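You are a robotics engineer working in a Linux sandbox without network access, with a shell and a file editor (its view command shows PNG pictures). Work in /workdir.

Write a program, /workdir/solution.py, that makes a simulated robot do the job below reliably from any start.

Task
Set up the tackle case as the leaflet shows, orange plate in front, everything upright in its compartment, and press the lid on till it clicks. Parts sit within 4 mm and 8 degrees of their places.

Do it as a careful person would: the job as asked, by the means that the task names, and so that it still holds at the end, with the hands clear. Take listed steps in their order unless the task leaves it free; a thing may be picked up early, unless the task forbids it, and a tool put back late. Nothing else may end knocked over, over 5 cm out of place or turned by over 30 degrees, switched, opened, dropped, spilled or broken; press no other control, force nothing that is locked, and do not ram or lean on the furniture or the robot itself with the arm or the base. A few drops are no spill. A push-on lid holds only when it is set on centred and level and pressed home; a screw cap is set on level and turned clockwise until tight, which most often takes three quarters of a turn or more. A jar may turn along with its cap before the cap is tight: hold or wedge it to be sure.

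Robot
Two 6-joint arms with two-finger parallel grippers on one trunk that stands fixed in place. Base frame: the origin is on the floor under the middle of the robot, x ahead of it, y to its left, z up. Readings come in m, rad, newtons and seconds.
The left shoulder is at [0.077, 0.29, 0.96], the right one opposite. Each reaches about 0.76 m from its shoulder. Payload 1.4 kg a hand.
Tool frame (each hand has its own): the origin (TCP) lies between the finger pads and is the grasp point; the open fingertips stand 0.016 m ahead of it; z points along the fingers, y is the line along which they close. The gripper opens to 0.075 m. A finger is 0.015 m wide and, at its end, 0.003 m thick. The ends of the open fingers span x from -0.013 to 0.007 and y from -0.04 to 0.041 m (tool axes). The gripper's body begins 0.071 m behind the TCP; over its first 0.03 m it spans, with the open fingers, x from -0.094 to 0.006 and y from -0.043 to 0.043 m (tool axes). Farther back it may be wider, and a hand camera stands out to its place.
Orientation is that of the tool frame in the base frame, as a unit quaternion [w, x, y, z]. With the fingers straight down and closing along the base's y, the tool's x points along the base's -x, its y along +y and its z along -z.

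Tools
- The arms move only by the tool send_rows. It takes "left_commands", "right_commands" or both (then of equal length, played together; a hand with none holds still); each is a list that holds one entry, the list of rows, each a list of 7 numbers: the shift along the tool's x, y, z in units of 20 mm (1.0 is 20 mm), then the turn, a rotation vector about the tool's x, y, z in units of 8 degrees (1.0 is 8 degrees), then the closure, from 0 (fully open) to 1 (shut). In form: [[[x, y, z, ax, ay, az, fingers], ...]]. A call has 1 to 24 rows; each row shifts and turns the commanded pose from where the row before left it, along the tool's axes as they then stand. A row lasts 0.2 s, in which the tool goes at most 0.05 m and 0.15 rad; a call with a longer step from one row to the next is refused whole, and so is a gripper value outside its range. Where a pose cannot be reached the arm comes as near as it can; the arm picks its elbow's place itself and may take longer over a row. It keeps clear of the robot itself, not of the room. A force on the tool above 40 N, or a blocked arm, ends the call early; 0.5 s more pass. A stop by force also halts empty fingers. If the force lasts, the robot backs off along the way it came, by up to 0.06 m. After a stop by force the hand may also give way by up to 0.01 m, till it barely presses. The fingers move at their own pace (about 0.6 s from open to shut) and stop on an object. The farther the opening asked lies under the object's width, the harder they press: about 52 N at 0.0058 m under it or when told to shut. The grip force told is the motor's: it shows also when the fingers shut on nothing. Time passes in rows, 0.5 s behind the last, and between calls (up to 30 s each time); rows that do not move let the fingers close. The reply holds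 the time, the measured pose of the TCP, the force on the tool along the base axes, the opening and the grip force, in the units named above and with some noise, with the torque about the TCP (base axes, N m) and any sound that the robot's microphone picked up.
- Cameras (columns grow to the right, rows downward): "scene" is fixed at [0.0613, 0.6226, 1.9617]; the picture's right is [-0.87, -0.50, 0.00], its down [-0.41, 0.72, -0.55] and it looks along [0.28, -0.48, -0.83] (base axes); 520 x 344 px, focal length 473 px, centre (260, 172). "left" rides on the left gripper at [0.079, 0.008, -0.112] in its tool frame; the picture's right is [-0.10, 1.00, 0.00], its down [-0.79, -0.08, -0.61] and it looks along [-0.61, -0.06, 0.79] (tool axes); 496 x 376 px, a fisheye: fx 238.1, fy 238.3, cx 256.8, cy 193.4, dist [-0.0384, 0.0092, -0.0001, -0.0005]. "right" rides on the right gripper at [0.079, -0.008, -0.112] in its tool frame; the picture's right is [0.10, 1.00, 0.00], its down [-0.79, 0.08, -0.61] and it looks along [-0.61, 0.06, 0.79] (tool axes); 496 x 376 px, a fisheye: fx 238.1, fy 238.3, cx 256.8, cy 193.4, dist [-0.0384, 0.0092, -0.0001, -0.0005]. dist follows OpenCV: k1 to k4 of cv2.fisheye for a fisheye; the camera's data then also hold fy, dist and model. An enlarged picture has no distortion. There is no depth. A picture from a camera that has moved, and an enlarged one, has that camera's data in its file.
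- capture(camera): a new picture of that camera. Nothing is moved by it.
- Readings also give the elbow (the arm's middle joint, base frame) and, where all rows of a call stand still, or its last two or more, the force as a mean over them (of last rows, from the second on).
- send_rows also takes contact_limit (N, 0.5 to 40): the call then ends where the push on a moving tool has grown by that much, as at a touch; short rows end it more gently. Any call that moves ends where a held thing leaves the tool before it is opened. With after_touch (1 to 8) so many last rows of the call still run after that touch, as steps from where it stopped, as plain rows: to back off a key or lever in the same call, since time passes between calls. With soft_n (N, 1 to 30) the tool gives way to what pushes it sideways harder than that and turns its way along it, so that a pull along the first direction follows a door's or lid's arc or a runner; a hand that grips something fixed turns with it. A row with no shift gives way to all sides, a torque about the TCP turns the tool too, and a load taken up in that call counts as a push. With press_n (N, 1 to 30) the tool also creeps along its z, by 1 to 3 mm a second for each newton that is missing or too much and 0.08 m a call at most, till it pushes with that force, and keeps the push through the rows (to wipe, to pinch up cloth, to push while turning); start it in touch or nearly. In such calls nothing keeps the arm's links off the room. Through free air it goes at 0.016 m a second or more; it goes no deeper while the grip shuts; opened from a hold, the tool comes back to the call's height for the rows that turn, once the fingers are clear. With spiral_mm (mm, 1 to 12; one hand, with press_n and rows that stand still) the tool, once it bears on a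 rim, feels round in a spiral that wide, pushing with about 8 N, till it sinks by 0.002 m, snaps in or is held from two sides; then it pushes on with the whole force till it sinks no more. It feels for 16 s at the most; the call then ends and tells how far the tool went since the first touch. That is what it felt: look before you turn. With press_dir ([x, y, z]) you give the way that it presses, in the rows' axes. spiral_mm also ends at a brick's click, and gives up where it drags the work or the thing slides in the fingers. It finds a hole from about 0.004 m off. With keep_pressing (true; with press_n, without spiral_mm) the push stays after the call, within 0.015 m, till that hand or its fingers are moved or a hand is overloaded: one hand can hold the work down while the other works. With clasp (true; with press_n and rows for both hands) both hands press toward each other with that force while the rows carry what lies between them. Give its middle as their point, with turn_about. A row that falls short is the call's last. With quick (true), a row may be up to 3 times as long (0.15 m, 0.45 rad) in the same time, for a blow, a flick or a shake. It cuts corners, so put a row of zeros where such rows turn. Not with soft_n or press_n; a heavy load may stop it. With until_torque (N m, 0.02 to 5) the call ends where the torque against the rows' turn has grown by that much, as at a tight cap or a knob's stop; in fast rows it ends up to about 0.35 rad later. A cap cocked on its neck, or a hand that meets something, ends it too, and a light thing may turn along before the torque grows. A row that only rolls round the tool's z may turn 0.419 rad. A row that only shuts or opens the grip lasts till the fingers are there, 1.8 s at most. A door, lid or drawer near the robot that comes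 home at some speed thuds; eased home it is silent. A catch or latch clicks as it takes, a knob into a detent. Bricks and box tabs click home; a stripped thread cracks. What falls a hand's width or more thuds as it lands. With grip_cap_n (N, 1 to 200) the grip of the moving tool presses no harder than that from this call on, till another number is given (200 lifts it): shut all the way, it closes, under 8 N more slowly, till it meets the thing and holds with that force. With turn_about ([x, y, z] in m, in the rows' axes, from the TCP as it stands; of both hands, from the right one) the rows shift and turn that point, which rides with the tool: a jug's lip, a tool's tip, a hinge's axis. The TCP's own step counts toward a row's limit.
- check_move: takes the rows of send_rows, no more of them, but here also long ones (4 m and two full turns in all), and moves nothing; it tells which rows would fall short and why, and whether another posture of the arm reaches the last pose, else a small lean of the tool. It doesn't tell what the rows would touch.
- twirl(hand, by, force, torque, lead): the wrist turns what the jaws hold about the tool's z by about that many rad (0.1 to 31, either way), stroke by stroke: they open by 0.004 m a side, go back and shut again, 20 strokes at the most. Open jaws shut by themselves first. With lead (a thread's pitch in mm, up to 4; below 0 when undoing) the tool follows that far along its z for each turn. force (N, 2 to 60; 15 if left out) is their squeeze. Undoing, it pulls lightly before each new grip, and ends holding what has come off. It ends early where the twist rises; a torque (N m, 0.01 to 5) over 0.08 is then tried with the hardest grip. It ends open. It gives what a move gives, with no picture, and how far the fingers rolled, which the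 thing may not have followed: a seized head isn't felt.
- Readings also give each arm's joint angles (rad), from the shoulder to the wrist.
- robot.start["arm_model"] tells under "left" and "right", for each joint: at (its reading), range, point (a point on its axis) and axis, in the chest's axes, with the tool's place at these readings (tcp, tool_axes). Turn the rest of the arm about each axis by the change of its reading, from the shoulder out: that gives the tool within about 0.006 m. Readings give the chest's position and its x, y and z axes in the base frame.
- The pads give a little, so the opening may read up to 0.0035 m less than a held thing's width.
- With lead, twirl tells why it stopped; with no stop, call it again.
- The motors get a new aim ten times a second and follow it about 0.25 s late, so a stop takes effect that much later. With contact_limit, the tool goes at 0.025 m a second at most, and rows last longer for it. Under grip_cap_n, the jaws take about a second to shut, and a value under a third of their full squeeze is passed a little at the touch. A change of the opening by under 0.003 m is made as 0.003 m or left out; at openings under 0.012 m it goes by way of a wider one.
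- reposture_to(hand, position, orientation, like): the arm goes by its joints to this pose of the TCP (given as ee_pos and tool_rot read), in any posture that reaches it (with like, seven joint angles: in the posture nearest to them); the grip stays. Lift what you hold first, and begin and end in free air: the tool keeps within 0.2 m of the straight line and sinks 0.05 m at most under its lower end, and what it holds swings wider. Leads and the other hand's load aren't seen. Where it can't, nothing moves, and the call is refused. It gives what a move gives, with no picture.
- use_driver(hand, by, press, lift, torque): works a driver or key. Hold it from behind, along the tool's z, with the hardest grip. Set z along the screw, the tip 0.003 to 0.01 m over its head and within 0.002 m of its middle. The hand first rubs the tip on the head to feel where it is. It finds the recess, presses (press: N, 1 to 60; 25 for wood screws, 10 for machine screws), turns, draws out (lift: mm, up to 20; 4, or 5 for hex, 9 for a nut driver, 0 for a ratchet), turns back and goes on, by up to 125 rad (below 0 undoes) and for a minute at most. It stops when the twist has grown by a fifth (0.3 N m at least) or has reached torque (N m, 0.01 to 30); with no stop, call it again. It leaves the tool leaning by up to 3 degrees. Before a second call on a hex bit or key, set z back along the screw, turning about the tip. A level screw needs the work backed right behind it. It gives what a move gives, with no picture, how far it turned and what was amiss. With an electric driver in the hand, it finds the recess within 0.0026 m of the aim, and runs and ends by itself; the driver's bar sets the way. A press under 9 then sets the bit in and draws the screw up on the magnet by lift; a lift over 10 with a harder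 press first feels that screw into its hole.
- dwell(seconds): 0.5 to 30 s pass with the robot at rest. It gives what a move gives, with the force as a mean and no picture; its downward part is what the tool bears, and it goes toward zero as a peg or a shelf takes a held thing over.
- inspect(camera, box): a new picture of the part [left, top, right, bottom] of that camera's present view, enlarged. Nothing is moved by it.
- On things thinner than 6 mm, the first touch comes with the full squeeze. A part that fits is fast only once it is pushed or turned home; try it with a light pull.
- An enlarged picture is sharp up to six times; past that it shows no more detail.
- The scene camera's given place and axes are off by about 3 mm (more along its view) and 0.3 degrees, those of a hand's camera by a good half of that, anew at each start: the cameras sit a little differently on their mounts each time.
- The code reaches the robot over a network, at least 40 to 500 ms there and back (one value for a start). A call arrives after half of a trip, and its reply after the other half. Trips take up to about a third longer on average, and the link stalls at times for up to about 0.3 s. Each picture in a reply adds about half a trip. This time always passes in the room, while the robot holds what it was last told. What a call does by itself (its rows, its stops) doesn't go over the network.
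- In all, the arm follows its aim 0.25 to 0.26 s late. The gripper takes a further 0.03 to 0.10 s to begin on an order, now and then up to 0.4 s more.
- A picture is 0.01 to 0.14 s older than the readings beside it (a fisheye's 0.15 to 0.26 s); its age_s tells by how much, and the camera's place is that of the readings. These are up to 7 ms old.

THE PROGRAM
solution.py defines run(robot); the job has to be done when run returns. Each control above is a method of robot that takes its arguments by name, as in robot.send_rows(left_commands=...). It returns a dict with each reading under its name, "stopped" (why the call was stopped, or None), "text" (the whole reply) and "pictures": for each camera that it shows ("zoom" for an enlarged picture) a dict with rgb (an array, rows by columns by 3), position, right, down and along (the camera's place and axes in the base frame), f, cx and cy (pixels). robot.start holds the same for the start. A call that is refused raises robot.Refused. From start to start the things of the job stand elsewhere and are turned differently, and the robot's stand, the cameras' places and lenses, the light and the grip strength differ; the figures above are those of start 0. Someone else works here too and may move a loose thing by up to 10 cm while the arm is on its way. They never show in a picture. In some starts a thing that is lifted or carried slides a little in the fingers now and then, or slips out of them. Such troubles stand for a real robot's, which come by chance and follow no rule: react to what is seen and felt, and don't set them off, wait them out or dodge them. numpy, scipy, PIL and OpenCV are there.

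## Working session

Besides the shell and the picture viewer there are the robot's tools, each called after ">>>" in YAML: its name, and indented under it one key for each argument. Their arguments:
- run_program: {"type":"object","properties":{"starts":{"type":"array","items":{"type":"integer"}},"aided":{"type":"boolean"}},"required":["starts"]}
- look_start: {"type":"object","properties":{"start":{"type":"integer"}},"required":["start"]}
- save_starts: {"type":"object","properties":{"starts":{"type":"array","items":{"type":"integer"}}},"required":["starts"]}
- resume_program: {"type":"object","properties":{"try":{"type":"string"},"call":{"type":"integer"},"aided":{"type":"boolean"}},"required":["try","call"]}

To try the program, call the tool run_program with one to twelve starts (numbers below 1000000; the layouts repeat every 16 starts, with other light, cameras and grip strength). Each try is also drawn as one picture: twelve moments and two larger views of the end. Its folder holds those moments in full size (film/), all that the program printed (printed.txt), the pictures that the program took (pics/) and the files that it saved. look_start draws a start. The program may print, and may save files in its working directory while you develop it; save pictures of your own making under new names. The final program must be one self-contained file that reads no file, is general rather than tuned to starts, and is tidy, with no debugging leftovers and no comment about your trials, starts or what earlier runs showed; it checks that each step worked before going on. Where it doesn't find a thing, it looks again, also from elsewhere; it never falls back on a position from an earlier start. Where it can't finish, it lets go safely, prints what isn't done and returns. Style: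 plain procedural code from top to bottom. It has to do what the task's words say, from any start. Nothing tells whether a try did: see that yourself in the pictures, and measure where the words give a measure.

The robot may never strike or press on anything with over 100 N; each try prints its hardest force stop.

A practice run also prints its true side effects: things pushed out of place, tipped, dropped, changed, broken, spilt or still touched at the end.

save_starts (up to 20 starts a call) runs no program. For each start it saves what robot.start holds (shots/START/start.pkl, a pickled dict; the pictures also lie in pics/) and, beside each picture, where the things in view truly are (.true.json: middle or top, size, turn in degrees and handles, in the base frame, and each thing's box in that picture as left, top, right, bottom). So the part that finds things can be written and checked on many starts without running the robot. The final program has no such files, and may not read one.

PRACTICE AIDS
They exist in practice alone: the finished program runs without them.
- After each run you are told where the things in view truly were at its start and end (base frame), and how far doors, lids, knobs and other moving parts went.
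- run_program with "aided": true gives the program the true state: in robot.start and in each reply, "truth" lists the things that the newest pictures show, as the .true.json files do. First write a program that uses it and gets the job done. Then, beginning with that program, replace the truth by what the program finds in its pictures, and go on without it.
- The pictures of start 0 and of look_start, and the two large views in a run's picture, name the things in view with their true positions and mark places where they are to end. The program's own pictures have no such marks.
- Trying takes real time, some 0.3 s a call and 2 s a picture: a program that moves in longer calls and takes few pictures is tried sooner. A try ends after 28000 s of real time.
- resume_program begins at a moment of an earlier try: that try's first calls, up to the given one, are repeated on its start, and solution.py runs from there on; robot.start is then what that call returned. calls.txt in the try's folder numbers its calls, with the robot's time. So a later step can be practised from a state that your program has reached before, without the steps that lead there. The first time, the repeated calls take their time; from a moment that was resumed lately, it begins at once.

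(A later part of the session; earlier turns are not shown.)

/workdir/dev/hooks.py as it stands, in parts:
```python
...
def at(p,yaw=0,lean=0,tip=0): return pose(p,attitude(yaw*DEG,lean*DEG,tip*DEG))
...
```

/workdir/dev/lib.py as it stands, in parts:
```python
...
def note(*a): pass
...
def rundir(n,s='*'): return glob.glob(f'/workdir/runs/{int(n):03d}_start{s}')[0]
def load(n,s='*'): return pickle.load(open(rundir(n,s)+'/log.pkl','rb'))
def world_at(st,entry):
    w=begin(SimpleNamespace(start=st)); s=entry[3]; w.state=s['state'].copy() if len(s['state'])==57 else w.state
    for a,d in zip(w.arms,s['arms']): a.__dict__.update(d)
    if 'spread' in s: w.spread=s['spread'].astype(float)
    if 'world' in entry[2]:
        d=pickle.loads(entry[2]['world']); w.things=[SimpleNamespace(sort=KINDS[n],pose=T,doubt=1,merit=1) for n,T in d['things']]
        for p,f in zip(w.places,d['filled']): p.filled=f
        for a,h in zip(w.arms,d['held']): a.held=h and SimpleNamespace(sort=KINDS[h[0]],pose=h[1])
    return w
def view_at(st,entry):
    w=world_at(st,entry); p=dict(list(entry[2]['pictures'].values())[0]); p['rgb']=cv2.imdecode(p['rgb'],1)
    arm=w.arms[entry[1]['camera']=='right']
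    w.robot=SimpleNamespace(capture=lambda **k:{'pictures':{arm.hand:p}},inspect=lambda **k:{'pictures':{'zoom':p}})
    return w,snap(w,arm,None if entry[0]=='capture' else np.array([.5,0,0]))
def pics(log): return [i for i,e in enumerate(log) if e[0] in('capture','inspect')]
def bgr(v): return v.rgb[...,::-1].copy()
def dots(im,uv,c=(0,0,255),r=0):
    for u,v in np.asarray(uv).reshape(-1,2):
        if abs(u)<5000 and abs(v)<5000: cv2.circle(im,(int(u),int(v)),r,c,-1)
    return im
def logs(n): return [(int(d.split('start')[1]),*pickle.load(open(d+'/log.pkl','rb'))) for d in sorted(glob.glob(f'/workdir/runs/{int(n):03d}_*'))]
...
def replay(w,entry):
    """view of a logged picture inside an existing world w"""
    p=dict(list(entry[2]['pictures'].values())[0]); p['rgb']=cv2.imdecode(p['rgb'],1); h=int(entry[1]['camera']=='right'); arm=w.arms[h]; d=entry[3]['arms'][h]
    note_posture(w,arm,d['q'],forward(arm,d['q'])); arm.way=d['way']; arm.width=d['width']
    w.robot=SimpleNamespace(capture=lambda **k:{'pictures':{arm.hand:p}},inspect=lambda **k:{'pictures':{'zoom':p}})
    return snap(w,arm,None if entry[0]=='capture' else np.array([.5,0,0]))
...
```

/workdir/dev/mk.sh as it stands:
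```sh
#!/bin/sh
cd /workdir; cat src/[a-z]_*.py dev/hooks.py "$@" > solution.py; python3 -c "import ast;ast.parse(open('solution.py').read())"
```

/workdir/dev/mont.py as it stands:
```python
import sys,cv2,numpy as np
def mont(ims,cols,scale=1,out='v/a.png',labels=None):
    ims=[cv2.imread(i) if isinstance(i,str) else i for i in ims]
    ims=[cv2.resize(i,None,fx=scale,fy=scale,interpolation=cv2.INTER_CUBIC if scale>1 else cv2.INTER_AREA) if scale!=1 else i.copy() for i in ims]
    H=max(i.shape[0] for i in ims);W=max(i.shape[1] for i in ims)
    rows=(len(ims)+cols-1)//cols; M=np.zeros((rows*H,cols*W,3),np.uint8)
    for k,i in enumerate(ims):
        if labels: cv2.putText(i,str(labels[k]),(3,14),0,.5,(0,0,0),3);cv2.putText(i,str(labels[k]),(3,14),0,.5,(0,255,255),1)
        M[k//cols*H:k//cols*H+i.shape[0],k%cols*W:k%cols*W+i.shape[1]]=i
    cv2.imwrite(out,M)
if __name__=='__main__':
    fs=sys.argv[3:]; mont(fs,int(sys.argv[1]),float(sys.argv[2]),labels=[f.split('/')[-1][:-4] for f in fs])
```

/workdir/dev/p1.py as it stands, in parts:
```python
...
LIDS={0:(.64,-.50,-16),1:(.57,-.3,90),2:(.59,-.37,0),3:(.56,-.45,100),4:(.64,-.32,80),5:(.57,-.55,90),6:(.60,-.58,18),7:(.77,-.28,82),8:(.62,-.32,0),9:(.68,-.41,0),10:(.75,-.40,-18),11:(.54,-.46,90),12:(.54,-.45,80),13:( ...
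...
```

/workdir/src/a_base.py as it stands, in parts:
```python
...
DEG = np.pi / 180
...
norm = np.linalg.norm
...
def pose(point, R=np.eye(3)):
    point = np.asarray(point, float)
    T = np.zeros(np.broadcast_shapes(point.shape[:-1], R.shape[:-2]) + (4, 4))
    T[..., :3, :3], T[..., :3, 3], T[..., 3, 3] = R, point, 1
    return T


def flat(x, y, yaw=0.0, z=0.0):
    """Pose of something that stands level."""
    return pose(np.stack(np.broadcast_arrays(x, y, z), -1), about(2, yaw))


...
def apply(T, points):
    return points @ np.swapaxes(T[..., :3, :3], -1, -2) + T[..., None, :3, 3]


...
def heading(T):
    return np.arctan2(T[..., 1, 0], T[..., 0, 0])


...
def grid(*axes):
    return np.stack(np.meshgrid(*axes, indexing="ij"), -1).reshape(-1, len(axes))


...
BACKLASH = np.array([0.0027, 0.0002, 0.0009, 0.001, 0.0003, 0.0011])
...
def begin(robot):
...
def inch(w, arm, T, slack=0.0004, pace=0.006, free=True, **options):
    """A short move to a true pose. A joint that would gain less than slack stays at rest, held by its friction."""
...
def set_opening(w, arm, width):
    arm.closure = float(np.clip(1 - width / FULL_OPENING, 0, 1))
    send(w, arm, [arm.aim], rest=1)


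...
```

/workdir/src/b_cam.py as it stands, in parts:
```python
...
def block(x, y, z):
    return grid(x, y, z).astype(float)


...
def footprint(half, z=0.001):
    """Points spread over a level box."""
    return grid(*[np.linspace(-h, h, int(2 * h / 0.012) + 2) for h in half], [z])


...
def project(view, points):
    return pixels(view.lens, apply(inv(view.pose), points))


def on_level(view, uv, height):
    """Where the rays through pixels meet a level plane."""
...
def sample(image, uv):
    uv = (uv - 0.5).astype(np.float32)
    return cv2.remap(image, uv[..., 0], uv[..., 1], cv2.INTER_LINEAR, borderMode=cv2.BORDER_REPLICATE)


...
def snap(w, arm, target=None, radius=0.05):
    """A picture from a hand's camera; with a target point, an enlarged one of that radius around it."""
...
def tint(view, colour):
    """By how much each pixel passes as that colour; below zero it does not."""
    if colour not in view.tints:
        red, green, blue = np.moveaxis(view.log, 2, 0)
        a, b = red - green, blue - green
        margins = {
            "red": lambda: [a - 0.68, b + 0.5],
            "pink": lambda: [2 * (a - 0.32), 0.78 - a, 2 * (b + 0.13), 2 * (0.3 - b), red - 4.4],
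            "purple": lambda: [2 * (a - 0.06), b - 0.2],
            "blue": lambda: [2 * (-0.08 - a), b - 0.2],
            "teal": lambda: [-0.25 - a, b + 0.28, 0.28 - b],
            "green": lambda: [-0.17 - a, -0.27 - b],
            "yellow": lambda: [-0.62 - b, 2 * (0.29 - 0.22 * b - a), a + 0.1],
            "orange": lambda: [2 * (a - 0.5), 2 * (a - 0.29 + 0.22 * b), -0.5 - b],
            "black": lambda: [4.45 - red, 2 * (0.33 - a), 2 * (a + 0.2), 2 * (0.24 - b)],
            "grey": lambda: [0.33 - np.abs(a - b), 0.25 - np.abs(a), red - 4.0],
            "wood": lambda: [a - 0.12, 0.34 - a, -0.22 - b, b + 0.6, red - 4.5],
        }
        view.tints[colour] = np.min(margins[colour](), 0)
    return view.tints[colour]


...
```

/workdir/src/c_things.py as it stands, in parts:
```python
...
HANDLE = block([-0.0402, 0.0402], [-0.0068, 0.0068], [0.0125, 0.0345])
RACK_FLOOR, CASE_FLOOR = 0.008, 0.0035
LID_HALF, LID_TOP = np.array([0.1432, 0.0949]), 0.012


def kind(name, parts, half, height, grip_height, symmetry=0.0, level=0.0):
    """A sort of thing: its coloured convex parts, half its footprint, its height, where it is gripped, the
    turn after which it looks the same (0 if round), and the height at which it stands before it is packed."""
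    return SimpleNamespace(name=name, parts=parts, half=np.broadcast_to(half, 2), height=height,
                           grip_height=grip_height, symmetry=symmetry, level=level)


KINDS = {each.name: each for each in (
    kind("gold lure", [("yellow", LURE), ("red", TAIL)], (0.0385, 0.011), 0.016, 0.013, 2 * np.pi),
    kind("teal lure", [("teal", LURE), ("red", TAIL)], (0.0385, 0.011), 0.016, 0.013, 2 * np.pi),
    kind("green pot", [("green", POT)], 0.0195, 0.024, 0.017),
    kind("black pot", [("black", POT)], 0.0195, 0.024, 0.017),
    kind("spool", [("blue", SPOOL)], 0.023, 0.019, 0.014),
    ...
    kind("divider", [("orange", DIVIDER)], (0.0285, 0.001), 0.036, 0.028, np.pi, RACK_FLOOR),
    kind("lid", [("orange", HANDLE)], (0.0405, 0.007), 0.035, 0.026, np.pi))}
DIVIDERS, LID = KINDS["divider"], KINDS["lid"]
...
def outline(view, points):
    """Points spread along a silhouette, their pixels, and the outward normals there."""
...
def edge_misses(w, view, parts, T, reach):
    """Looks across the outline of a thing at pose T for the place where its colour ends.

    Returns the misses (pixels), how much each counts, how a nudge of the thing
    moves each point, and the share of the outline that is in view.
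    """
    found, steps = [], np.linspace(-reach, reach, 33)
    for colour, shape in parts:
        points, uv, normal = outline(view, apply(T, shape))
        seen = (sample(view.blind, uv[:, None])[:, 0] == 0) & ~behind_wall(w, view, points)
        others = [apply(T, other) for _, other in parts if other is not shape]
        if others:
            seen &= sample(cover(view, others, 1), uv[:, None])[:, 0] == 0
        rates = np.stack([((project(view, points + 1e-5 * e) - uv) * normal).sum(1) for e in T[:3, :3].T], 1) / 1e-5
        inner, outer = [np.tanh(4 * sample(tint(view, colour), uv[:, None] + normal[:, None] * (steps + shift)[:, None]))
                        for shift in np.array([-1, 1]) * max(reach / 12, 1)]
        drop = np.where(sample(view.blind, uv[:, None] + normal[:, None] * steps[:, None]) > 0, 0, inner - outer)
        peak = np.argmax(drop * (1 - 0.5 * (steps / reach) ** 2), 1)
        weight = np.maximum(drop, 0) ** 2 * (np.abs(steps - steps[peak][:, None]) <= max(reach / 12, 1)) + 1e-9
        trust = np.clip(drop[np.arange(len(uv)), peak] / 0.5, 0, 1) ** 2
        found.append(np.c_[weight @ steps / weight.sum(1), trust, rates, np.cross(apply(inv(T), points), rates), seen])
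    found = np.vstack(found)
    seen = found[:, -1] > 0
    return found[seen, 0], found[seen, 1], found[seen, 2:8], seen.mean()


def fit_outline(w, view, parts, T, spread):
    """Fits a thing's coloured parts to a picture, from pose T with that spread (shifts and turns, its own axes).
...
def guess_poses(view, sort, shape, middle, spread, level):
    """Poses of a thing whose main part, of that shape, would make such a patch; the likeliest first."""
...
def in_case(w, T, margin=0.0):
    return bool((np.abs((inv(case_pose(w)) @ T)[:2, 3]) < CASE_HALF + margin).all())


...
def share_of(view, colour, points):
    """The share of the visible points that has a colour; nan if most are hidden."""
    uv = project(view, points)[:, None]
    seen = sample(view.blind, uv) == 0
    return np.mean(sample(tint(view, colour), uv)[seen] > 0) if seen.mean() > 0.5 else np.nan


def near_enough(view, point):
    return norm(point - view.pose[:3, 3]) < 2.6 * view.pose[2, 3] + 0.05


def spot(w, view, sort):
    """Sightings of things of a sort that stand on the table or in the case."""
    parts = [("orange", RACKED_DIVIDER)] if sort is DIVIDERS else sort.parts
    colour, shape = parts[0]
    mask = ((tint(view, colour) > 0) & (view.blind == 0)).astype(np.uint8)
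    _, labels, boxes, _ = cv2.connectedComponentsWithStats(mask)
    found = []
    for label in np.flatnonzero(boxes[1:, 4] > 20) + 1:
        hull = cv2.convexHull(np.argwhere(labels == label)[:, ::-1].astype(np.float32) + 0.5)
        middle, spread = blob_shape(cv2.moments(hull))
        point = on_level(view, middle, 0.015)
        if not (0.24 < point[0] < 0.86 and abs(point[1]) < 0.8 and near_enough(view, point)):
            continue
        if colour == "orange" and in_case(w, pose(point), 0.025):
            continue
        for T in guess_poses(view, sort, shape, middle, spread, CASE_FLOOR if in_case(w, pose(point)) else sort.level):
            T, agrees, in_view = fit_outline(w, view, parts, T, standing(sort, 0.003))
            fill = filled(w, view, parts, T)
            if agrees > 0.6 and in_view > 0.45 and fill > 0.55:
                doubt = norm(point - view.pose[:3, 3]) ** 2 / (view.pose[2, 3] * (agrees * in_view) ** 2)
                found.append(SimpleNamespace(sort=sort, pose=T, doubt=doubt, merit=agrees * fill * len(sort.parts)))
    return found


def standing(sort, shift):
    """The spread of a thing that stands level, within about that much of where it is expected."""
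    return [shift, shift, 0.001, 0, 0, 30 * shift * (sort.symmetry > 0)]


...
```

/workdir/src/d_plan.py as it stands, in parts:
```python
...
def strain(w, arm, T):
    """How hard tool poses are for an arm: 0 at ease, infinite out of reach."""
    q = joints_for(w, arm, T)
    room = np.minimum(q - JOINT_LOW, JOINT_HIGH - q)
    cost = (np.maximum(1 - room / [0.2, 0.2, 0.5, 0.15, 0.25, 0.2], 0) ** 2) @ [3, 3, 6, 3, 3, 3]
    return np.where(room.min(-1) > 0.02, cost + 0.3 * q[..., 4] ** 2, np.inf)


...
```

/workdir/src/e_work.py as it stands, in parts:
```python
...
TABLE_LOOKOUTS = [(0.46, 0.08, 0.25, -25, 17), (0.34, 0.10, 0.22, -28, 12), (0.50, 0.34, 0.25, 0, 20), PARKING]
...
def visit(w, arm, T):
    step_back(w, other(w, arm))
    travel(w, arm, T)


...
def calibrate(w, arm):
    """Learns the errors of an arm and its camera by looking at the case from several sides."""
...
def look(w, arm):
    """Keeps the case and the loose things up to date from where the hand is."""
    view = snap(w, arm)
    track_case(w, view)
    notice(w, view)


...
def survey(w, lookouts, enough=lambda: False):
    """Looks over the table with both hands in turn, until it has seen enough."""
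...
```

```bash
cd /workdir; sed -i 's/^FRICTION_LAG = .*/FRICTION_LAG = np.array([0.0042, 0.014, 0.0075, 0.006, 0.0065, 0.006])/' src/a_base.py
python3 - <<'E'
s=open('dev/hooks.py').read()
s+='''
import io
class _P(pickle.Pickler):
    def persistent_id(s,o):
        if isinstance(o,Tap): return 'robot'
        if isinstance(o,SimpleNamespace) and KINDS.get(getattr(o,'name',None)) is o: return o.name
def checkpoint(w):
    n=len(TAP[0].log)+TAP[0].__dict__.get('base',0); _P(open(f'ck{n}.pkl','wb')).dump(w); note('CK',n)
def restore(robot,path):
    u=type('U',(pickle.Unpickler,),{'persistent_load':lambda s,k: robot if k=='robot' else KINDS[k]})
    w=robot.w=u(open(path,'rb')).load(); robot.base=int(path.split('ck')[-1][:-4]); robot.start0=True; return w
'''
open('dev/hooks.py','w').write(s)
s=open('dev/lib.py').read()
s=s.replace("arm.way=d['way'];","arm.way=d['way']; arm.link=arm.q-BACKLASH*arm.way;").replace("for a,d in zip(w.arms,s['arms']): a.__dict__.update(d)","for a,d in zip(w.arms,s['arms']): a.__dict__.update(d); a.link=a.q-BACKLASH*a.way")
open('dev/lib.py','w').write(s)
E
cat > dev/g1.py <<'E'
from lib import *
from p1 import LIDS
ims=[];L=[]
for s,st,log in logs(18):
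    n=0
    for i in pics(log)[:24]:
        if log[i][0]!='capture': continue
        w,v=view_at(st,log[i]); x,y,a=LIDS[s]; uv=project(v,np.array([[x,y,.025]]))[0].astype(int)
        if 30<uv[0]<466 and 30<uv[1]<346 and not v.blind[uv[1],uv[0]] and near_enough(v,np.array([x,y,0.02])) and n<4:
            n+=1; im=cv2.copyMakeBorder(bgr(v),90,90,90,90,0)[uv[1]:uv[1]+180,uv[0]:uv[0]+180]; ims.append(cv2.resize(im,(360,360))); L.append(f'{s}:{i}')
            print(s,i,[(k.name,t.pose[:2,3].round(3),round(t.merit,2)) for k in (LID,DIVIDERS) for t in spot(w,v,k) if norm(t.pose[:2,3]-[x,y])<.07])
mont(ims,4,labels=L)
E
python3 dev/g1.py
```

```text
0 5 [('divider', array([ 0.641, -0.47 ]), np.float64(0.77)), ('divider', array([ 0.641, -0.47 ]), np.float64(0.7))]
0 6 [('divider', array([ 0.642, -0.471]), np.float64(0.81)), ('divider', array([ 0.642, -0.471]), np.float64(0.76))]
0 12 [('lid', array([ 0.643, -0.485]), np.float64(0.58)), ('divider', array([ 0.631, -0.463]), np.float64(0.71)), ('divider', array([ 0.632, -0.462]), np.float64(0.68))]
0 22 [('lid', array([ 0.627, -0.5  ]), np.float64(0.57)), ('divider', array([ 0.609, -0.482]), np.float64(0.84)), ('divider', array([ 0.611, -0.482]), np.float64(0.72))]
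2 3 [('divider', array([ 0.574, -0.366]), np.float64(0.75)), ('divider', array([ 0.574, -0.366]), np.float64(0.74))]
2 4 [('divider', array([ 0.575, -0.365]), np.float64(0.74)), ('divider', array([ 0.574, -0.365]), np.float64(0.74))]
2 10 [('lid', array([ 0.59 , -0.349]), np.float64(0.63)), ('lid', array([ 0.587, -0.35 ]), np.float64(0.69)), ('divider', array([ 0.58 , -0.327]), np.float64(0.74)), ('divider', array([ 0.578, -0.328]), np.float64(0.85))]
2 15 []
3 5 [('lid', array([ 0.581, -0.485]), np.float64(0.91)), ('divider', array([ 0.575, -0.466]), np.float64(0.68))]
3 6 [('lid', array([ 0.582, -0.487]), np.float64(0.84)), ('divider', array([ 0.576, -0.468]), np.float64(0.71))]
3 12 [('lid', array([ 0.543, -0.433]), np.float64(0.64)), ('divider', array([ 0.538, -0.413]), np.float64(0.69))]
3 22 [('lid', array([ 0.552, -0.446]), np.float64(0.67))]
```

View /workdir/v/a.png

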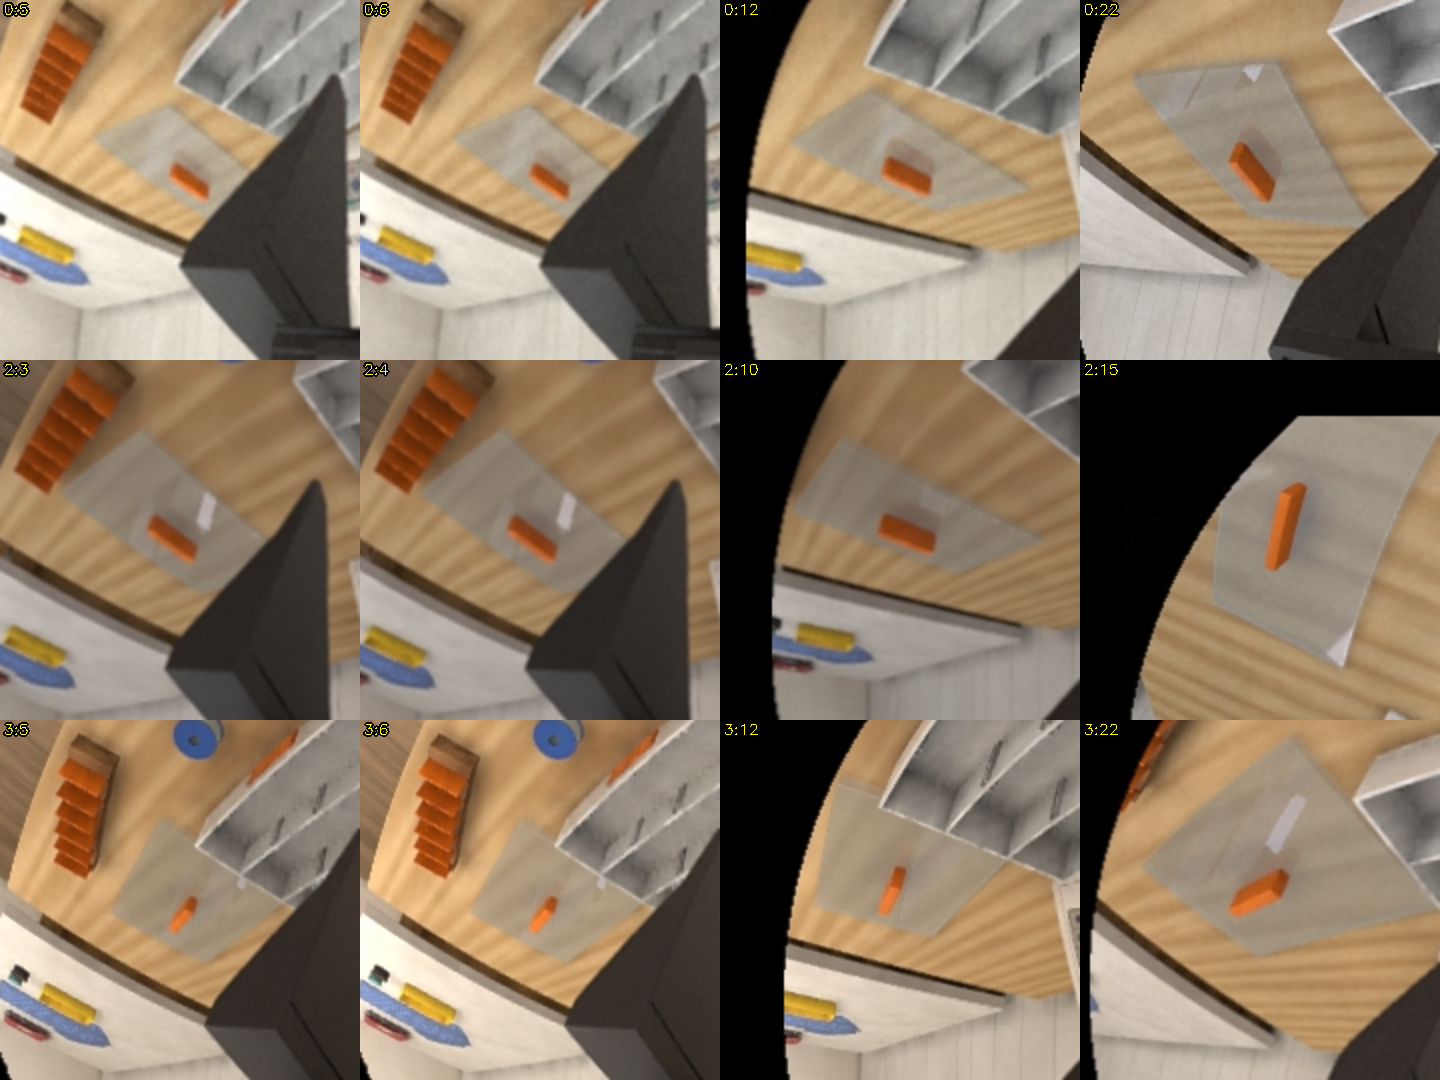

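```bash
cd /workdir; cat > dev/g1.py <<'E'
from lib import *
from p1 import LIDS
LIDS[3]=(.548,-.44,100); LIDS[2]=(.588,-.36,0); LIDS[0]=(.63,-.5,-16)
for s,st,log in logs(18):
    n=0
    for i in pics(log)[8:30]:
        if log[i][0]!='capture': continue
        w,v=view_at(st,log[i]); x,y,a=LIDS[s]; T=flat(x,y,a*DEG); o=[]
        if not near_enough(v,np.array([x,y,0.02])): continue
        for P in (apply(T,grid([-.1,-.07,.07,.1],np.linspace(-.06,.06,9),[.012])),apply(T,grid(np.linspace(-.1,.1,9),[-.125,.125],[0.]))):
            uv=project(v,P)[:,None]; c=sample(v.log,uv)[sample(v.blind,uv)==0]
            if len(c)>8: o.append(np.r_[np.percentile(c[:,0],50),np.percentile(c[:,0]-c[:,1],[15,50,85]),np.percentile(c[:,2]-c[:,1],[15,50,85])].round(2))
        if len(o)==2: print(s,i,*o)
E
python3 dev/g1.py
```

```text
0 22 [ 4.96  0.08  0.08  0.09 -0.15 -0.14 -0.13] [ 5.08  0.17  0.19  0.21 -0.36 -0.32 -0.29]
0 26 [ 5.07  0.07  0.08  0.08 -0.14 -0.13 -0.13] [ 5.23  0.19  0.21  0.23 -0.39 -0.35 -0.33]
0 28 [ 5.01  0.07  0.08  0.09 -0.14 -0.14 -0.13] [ 5.14  0.19  0.2   0.23 -0.39 -0.35 -0.34]
0 32 [ 4.99  0.07  0.08  0.09 -0.14 -0.14 -0.13] [ 5.12  0.19  0.2   0.23 -0.37 -0.36 -0.34]
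0 34 [ 5.1   0.07  0.08  0.09 -0.15 -0.14 -0.1 ] [ 5.19  0.18  0.2   0.22 -0.39 -0.36 -0.32]
0 36 [ 5.14  0.03  0.08  0.08 -0.13 -0.11 -0.01] [ 5.24  0.19  0.2   0.23 -0.4  -0.37 -0.33]
0 38 [ 4.98  0.06  0.08  0.1  -0.15 -0.13 -0.08] [ 5.11  0.18  0.19  0.21 -0.35 -0.32 -0.31]
0 47 [ 5.05  0.06  0.08  0.32 -0.29 -0.12 -0.1 ] [ 5.15  0.19  0.21  0.22 -0.38 -0.35 -0.33]
2 20 [ 4.93  0.08  0.09  0.09 -0.16 -0.14 -0.12] [ 5.05  0.17  0.19  0.22 -0.36 -0.33 -0.29]
2 26 [ 4.97  0.08  0.09  0.1  -0.15 -0.14 -0.12] [ 5.1   0.15  0.19  0.22 -0.35 -0.33 -0.25]
2 28 [ 4.92  0.08  0.09  0.1  -0.15 -0.14 -0.11] [ 5.03  0.14  0.19  0.23 -0.35 -0.32 -0.24]
2 30 [ 4.97  0.09  0.09  0.1  -0.16 -0.15 -0.14] [ 5.1   0.15  0.19  0.23 -0.35 -0.33 -0.25]
2 38 [ 4.95  0.08  0.08  0.09 -0.15 -0.14 -0.13] [ 5.11  0.19  0.2   0.23 -0.37 -0.35 -0.33]
2 40 [ 4.93  0.07  0.08  0.09 -0.15 -0.14 -0.13] [ 5.07  0.19  0.2   0.23 -0.37 -0.35 -0.32]
2 42 [ 4.96  0.06  0.09  0.1  -0.16 -0.14 -0.04] [ 5.06  0.18  0.21  0.23 -0.38 -0.34 -0.32]
2 44 [ 5.14  0.06  0.07  0.1  -0.15 -0.05 -0.03] [ 5.04  0.19  0.2   0.23 -0.38 -0.34 -0.32]
2 48 [ 5.14  0.06  0.06  0.09 -0.14 -0.04 -0.03] [ 5.01  0.19  0.22  0.24 -0.37 -0.34 -0.33]
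2 50 [ 4.97  0.07  0.08  0.09 -0.14 -0.13 -0.06] [ 5.07  0.19  0.21  0.24 -0.39 -0.34 -0.33]
2 59 [ 4.95  0.07  0.08  0.08 -0.14 -0.14 -0.13] [ 5.02  0.13  0.19  0.24 -0.36 -0.32 -0.2 ]
3 22 [ 4.98  0.08  0.09  0.1  -0.15 -0.14 -0.12] [ 5.09  0.19  0.2   0.23 -0.38 -0.35 -0.33]
3 26 [ 4.97  0.08  0.09  0.09 -0.16 -0.15 -0.14] [ 5.1   0.19  0.2   0.22 -0.38 -0.34 -0.33]
3 28 [ 4.98  0.08  0.09  0.1  -0.15 -0.15 -0.14] [ 5.1   0.19  0.2   0.23 -0.38 -0.34 -0.33]
3 32 [ 4.97  0.08  0.09  0.09 -0.15 -0.15 -0.13] [ 5.09  0.19  0.2   0.22 -0.38 -0.34 -0.33]
3 34 [ 5.04  0.08  0.09  0.1  -0.14 -0.14 -0.12] [ 5.18  0.19  0.2   0.23 -0.38 -0.33 -0.32]
3 36 [ 5.1   0.05  0.08  0.09 -0.13 -0.12 -0.  ] [ 5.17  0.19  0.21  0.24 -0.39 -0.34 -0.32]
3 38 [ 5.03  0.09  0.1   0.12 -0.19 -0.17 -0.15] [ 5.17  0.2   0.21  0.23 -0.39 -0.35 -0.33]
3 40 [ 5.04  0.08  0.09  0.1  -0.17 -0.15 -0.13] [ 5.15  0.2   0.21  0.23 -0.37 -0.35 -0.33]
3 61 [ 5.04  0.05  0.08  0.09 -0.14 -0.14 -0.02] [ 5.18  0.19  0.2   0.23 -0.39 -0.34 -0.33]
3 63 [ 5.11  0.04  0.04  0.08 -0.12 -0.    0.  ] [ 5.13  0.19  0.2   0.24 -0.39 -0.34 -0.32]
3 65 [ 5.02  0.04  0.07  0.09 -0.14 -0.11 -0.01] [ 5.1   0.18  0.2   0.23 -0.38 -0.34 -0.31]
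```

```bash
cd /workdir; for s in 0 2 3; do echo == $s; grep -v -E "slot|watched|depth|width" runs/018_start$s/notes.txt | awk '/pack divider/{exit} {print}' | cut -c1-70 | grep -E "aside|measure" | tr '\n' ';' | sed 's/measure/m/g'; echo; done
```

```text
== 0
45 aside spool right [ 0.404 -0.165] [0.391 0.07 ] 1 8.697e-05;49 m 0.95 1 0.85;51 m 0 1 0;
== 2
70 aside spool right [ 0.438 -0.079] [ 0.478 -0.23 ] 1 0.0002291;75 m 1 1 0.85;78 m 0.99 1 0.86;83 m 1 0.67 0.84;85 m 1 0.66 0.85;93 aside red bobber left [0.392 0.061] [0.409 0.43 ] 1 2.511e-05;98 m 0.72 1 0.97;101 m 0.77 1 0.97;106 m 0.56 0.57 0.98;108 m 0.56 0.57 0.98;114 aside purple weight left [0.45 0.13] [0.348 0.37 ] 1 0.003659;118 m 0.45 1 0.98;
== 3
70 aside spool right [ 0.406 -0.173] [ 0.453 -0.35 ] 1 0.0001215;74 m 0.96 1 0.85;76 m 0.98 1 0.85;81 m 1 0.67 0.84;83 m 1 0.67 0.84;90 aside green pot left [0.419 0.007] [0.449 0.07 ] 1 2.885e-06;96 m 0.89 1 1;98 m 0.87 1 1;103 m 0.98 0.64 0.99;105 m 1 0.64 1;110 aside gold lure left [ 0.398 -0.074] [0.408 0.16 ] 1 0.002563;114 m 0.67 0.78 0.97;116 m 0.64 0.76 0.96;121 m 0.61 0.51 0.82;124 m 0.59 0.51 0.82;
```

```bash
cd /workdir; python3 - <<'E'
s=open('src/b_cam.py').read()
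s=s.replace('"grey": lambda: [0.33 - np.abs(a - b), 0.25 - np.abs(a), red - 4.0],','"grey": lambda: [2 * (0.37 - np.abs(a - b)), 2 * (0.22 - np.abs(a)), red - 4.0],')
open('src/b_cam.py','w').write(s)
s=open('src/c_things.py').read()
s=s.replace("""RACK_FLOOR, CASE_FLOOR = 0.008, 0.0035
LID_HALF, LID_TOP = np.array([0.1432, 0.0949]), 0.012
""","""LID_HALF, LID_TOP = np.array([0.1432, 0.0949]), 0.012
CLEAR_PLATE = block(*np.outer(LID_HALF, [-1, 1]), [0, LID_TOP])
RACK_FLOOR, CASE_FLOOR = 0.008, 0.0035
""")
s=s.replace('kind("lid", [("orange", HANDLE)],','kind("lid", [("orange", HANDLE), ("grey", CLEAR_PLATE)],')
s=s.replace("others = [apply(T, other) for _, other in parts if other is not shape]","others = [apply(T, other) for _, other in parts if other is not shape and other is not CLEAR_PLATE]")
s=s.replace("""        for T in guess_poses(view, sort, shape, middle, spread, CASE_FLOOR if in_case(w, pose(point)) else sort.level):
            T, agrees, in_view = fit_outline(w, view, parts, T, standing(sort, 0.003))
""","""        guesses = guess_poses(view, sort, shape, middle, spread, CASE_FLOOR if in_case(w, pose(point)) else sort.level)
        if colour == "orange":
            lids = lid_poses(view, middle)
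            guesses = lids if sort is LID else [] if lids else guesses
        for T in guesses:
            T, agrees, in_view = fit_outline(w, view, parts, T, standing(sort, 0.005 if sort is LID else 0.003))
""")
s=s.replace('''def spot(w, view, sort):''','''def lid_poses(view, middle):
    """The pose of the lid, if the orange patch at that pixel is its handle: the clear plate greys the wood around."""
    poses = flat(*on_level(view, middle, HANDLE[:, 2].mean())[:2], np.arange(0, 180, 5) * DEG)
    points = footprint(LID_HALF - 0.01, LID_TOP)
    shares = np.nan_to_num([share_of(view, "grey", apply(T, points[np.abs(points[:, 1]) > 0.03])) for T in poses])
    return [poses[ndimage.uniform_filter1d(shares, 5, mode="wrap").argmax()]] if shares.max() > 0.6 else []


def spot(w, view, sort):''')
open('src/c_things.py','w').write(s)
E
cat > dev/g1.py <<'E'
from lib import *
from p1 import LIDS
for s,st,log in logs(18):
    for i in pics(log)[:22]:
        if log[i][0]!='capture': continue
        w,v=view_at(st,log[i]); x,y,a=LIDS[s]
        r=[(k.name,*t.pose[:2,3].round(3).tolist(),round(heading(t.pose)/DEG),round(float(t.merit),2)) for k in (LID,DIVIDERS) for t in spot(w,v,k) if norm(t.pose[:2,3]-[x,y])<.1 or k is LID]
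        if r: print(s,i,r)
E
python3 dev/g1.py
cat > dev/x6.py <<'E'
def exp(robot):
    w=begin(robot)
    for arm in w.arms: calibrate(w,arm)
    survey(w,TABLE_LOOKOUTS); checkpoint(w); out=[]
    for t in list(w.things):
        if t.sort is DIVIDERS: continue
        a=w.arms[int(t.pose[1,3]<-.1)]; d=t.pose[:2,3]-a.base[:2]; yaw=np.arctan2(d[1],d[0])/DEG
        if norm(d)>.5 and t.sort is not LID: continue
        for lean,back,h,dy in((-10,-.01,.075,0),(15,.02,.075,25),(40,.03,.07,-20)):
            if t.sort is LID: lean,back=lean*.4+25,.05+back
            T=at([*(t.pose[:2,3]-back*d/norm(d)),h],yaw+dy,lean)
            if strain(w,a,T)>8: continue
            visit(w,a,T); set_opening(w,a,.075) if a.width<.07 else 0
            look(w,a); snap(w,a,t.pose[:3,3]+[0,0,t.sort.height/2],t.sort.half[0]+.012); out.append((len(robot.log)-1,t.sort.name,t.pose))
    pickle.dump(out,open('out.pkl','wb'))
E
dev/mk.sh dev/x6.py
```

```text
0 5 [('lid', 0.656, -0.492, 168, 1.1)]
0 6 [('lid', 0.657, -0.493, 168, 1.09)]
0 12 [('lid', 0.646, -0.492, 164, 1.29)]
0 22 [('lid', 0.631, -0.505, 165, 1.27)]
0 34 [('lid', 0.626, -0.501, 164, 1.18)]
0 36 [('lid', 0.626, -0.501, 164, 1.23)]
0 38 [('lid', 0.645, -0.493, 165, 1.04)]
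0 47 [('lid', 0.631, -0.493, 161, 1.14)]
2 10 [('lid', 0.588, -0.353, 173, 1.56)]
2 20 [('lid', 0.587, -0.361, 172, 1.38)]
2 26 [('lid', 0.58, -0.358, 172, 1.19)]
2 28 [('lid', 0.582, -0.359, 172, 1.3)]
2 30 [('lid', 0.581, -0.362, 172, 1.12)]
2 38 [('lid', 0.573, -0.353, 173, 1.22)]
2 40 [('lid', 0.581, -0.354, 172, 1.33)]
2 42 [('lid', 0.58, -0.355, 172, 1.23)]
3 12 [('lid', 0.543, -0.434, 99, 1.28)]
3 22 [('lid', 0.554, -0.451, 97, 1.62)]
3 28 [('lid', 0.554, -0.447, 97, 1.44)]
3 32 [('lid', 0.553, -0.447, 97, 1.78)]
3 34 [('lid', 0.552, -0.445, 97, 1.73)]
3 38 [('lid', 0.552, -0.448, 97, 1.37)]
```

>>> run_program:
  starts: [2,3]
  aided: true

```text
start 2: the program ran to its end; ended at 159 s after 99 calls; force stops 0; side effects: none; picture: runs/025_start2/film.png
truly, at the start (base frame, m): tackle case middle [0.616, 0.066, 0.761], turned 79.0 degrees; divider middle [0.382, -0.216, 0.766], turned -90.0 degrees; divider middle [0.381, -0.252, 0.766], turned -90.0 degrees; divider middle [0.381, -0.288, 0.766], turned -90.0 degrees; divider middle [0.381, -0.324, 0.766], turned -90.0 degrees; divider middle [0.38, -0.36, 0.766], turned -90.0 degrees; divider middle [0.38, -0.396, 0.766], turned -90.0 degrees; gold jigging lure middle [0.385, 0.223, 0.748], turned 55.0 degrees; teal jigging lure middle [0.596, 0.436, 0.748], turned 96.0 degrees; green bait pot middle [0.508, 0.334, 0.752], turned 43.0 degrees; blue line spool middle [0.595, 0.35, 0.749], turned -36.0 degrees; blue line spool middle [0.443, -0.081, 0.749], turned -113.0 degrees; black bait pot middle [0.42, 0.314, 0.752], turned 3.0 degrees; red bobber middle [0.397, 0.059, 0.757], turned -71.0 degrees; yellow bobber middle [0.454, 0.216, 0.757], turned 148.0 degrees;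 pink depth weight middle [0.773, 0.246, 0.755], turned -65.0 degrees
truly, at the end (base frame, m): tackle case middle [0.616, 0.066, 0.761], turned 79.0 degrees; divider middle [0.382, -0.216, 0.766], turned -90.0 degrees; divider middle [0.381, -0.252, 0.766], turned -90.0 degrees; divider middle [0.381, -0.288, 0.766], turned -90.0 degrees; divider middle [0.381, -0.324, 0.766], turned -90.0 degrees; divider middle [0.38, -0.36, 0.766], turned -90.0 degrees; divider middle [0.38, -0.396, 0.766], turned -90.0 degrees; gold jigging lure middle [0.385, 0.223, 0.748], turned 55.0 degrees; teal jigging lure middle [0.596, 0.436, 0.748], turned 96.0 degrees; green bait pot middle [0.508, 0.334, 0.752], turned 43.0 degrees; blue line spool middle [0.595, 0.35, 0.749], turned -36.0 degrees; blue line spool middle [0.443, -0.081, 0.749], turned -113.0 degrees; black bait pot middle [0.42, 0.314, 0.752], turned 3.0 degrees; red bobber middle [0.397, 0.059, 0.757], turned -71.0 degrees; yellow bobber middle [0.454, 0.216, 0.757], turned 148.0 degrees; pink depth weight middle [0.773, 0.246, 0.755], turned -65.0 degrees

start 3: the program ran to its end; ended at 162 s after 99 calls; force stops 0; side effects: none; picture: runs/025_start3/film.png
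truly, at the start (base frame, m): tackle case middle [0.569, -0.124, 0.761], turned -87.0 degrees; divider middle [0.337, -0.305, 0.766], turned -76.0 degrees; divider middle [0.346, -0.34, 0.766], turned -76.0 degrees; divider middle [0.355, -0.375, 0.766], turned -76.0 degrees; divider middle [0.364, -0.41, 0.766], turned -76.0 degrees; divider middle [0.372, -0.445, 0.766], turned -76.0 degrees; divider middle [0.381, -0.48, 0.766], turned -76.0 degrees; gold jigging lure middle [0.404, -0.073, 0.748], turned 125.0 degrees; teal jigging lure middle [0.347, 0.108, 0.748], turned 177.0 degrees; green bait pot middle [0.424, 0.009, 0.752], turned -102.0 degrees; blue line spool middle [0.551, 0.256, 0.749], turned 94.0 degrees; blue line spool middle [0.412, -0.172, 0.749], turned -170.0 degrees; black bait pot middle [0.311, 0.184, 0.752], turned -89.0 degrees; red bobber middle [0.617, 0.09, 0.757], turned -150.0 degrees; yellow bobber middle [0.515, 0.127, 0.757], turned -99.0 degrees; pink depth weight middle [0.709, 0.181, 0.755], turned 81.0 degrees
truly, at the end (base frame, m): tackle case middle [0.569, -0.124, 0.761], turned -87.0 degrees; divider middle [0.337, -0.305, 0.766], turned -76.0 degrees; divider middle [0.346, -0.34, 0.766], turned -76.0 degrees; divider middle [0.355, -0.375, 0.766], turned -76.0 degrees; divider middle [0.364, -0.41, 0.766], turned -76.0 degrees; divider middle [0.372, -0.445, 0.766], turned -76.0 degrees; divider middle [0.381, -0.48, 0.766], turned -76.0 degrees; gold jigging lure middle [0.404, -0.073, 0.748], turned 125.0 degrees; teal jigging lure middle [0.347, 0.108, 0.748], turned 177.0 degrees; green bait pot middle [0.424, 0.009, 0.752], turned -102.0 degrees; blue line spool middle [0.551, 0.256, 0.749], turned 94.0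 degrees; blue line spool middle [0.412, -0.172, 0.749], turned -170.0 degrees; black bait pot middle [0.311, 0.184, 0.752], turned -89.0 degrees; red bobber middle [0.617, 0.09, 0.757], turned -150.0 degrees; yellow bobber middle [0.515, 0.127, 0.757], turned -99.0 degrees; pink depth weight middle [0.709, 0.181, 0.755], turned 81.0 degrees
```

```bash
cd /workdir; cat > dev/g2.py <<'E'
from lib import *
def items(run,s):
    st,log=load(run,s)
    for i,name,T in pickle.load(open(rundir(run,s)+'/out.pkl','rb')):
        w,v=view_at(st,log[i]); yield i,w,v,KINDS[name],T
if __name__=='__main__':
  ims=[];L=[]
  for s in sys.argv[2].split(','):
    for i,w,v,k,T in items(25,s):
        if not any(n in k.name for n in sys.argv[1].split(',')): continue
        T,ag,iv=fit_outline(w,v,k.parts,T,standing(k,.004)); im=bgr(v)
        for _,shape in k.parts: dots(im,outline(v,apply(T,shape))[1],(0,255,0),1)
        ims.append(im); L.append(f'{k.name[:8]} {ag:.2f} z{T[2,3]*1000:.1f}')
  mont(ims,int(sys.argv[3]),float(sys.argv[4]),labels=L)
E
python3 dev/g2.py bobber,weight,pot,spool 2 5 0.58
```

```text
(no output)
```

View /workdir/v/a.png

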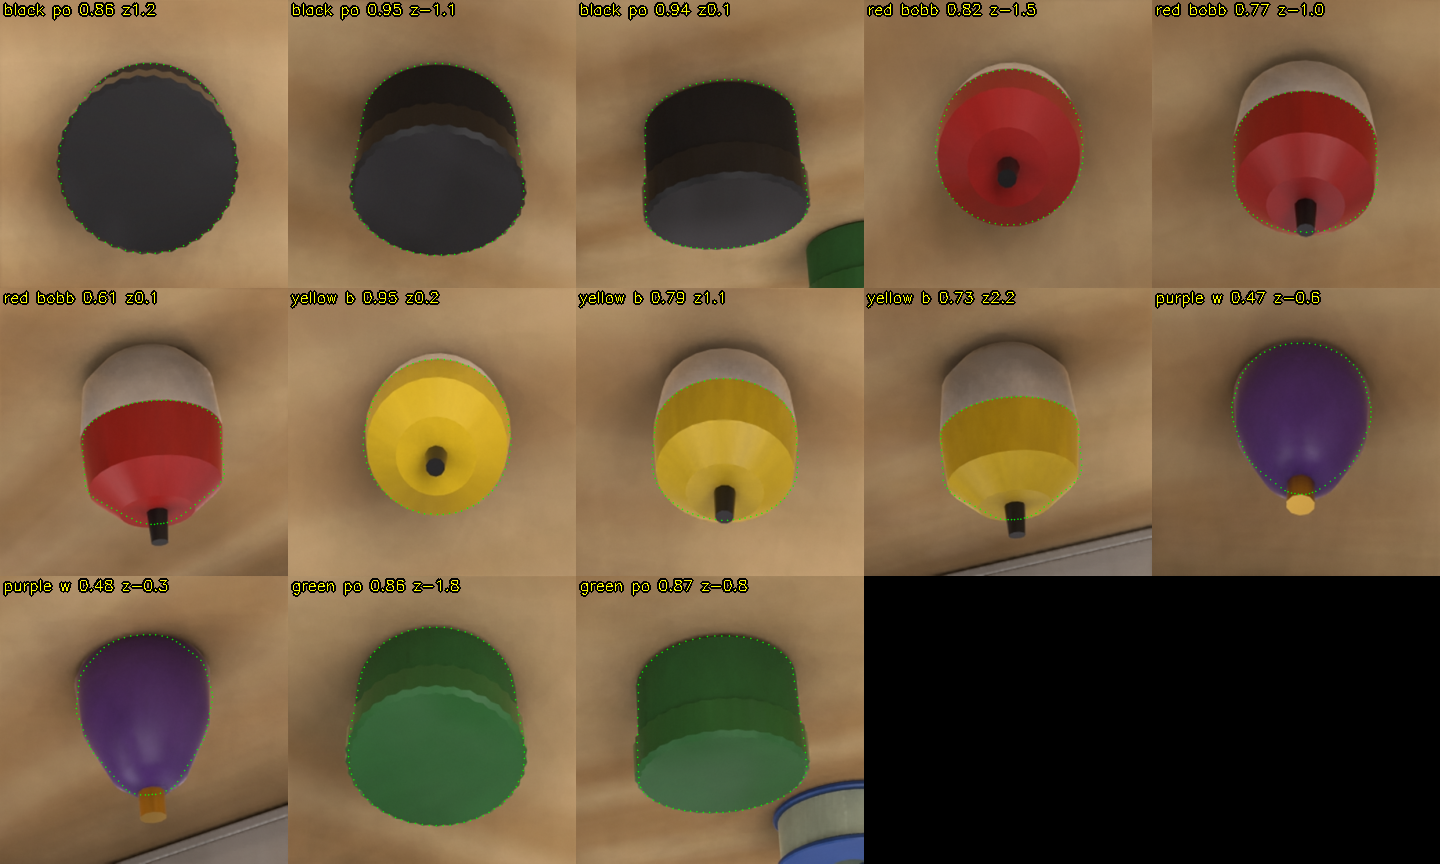

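```bash
cd /workdir; python3 dev/g2.py lure,lid,spool 2,3 5 0.58
```

```text
(no output)
```

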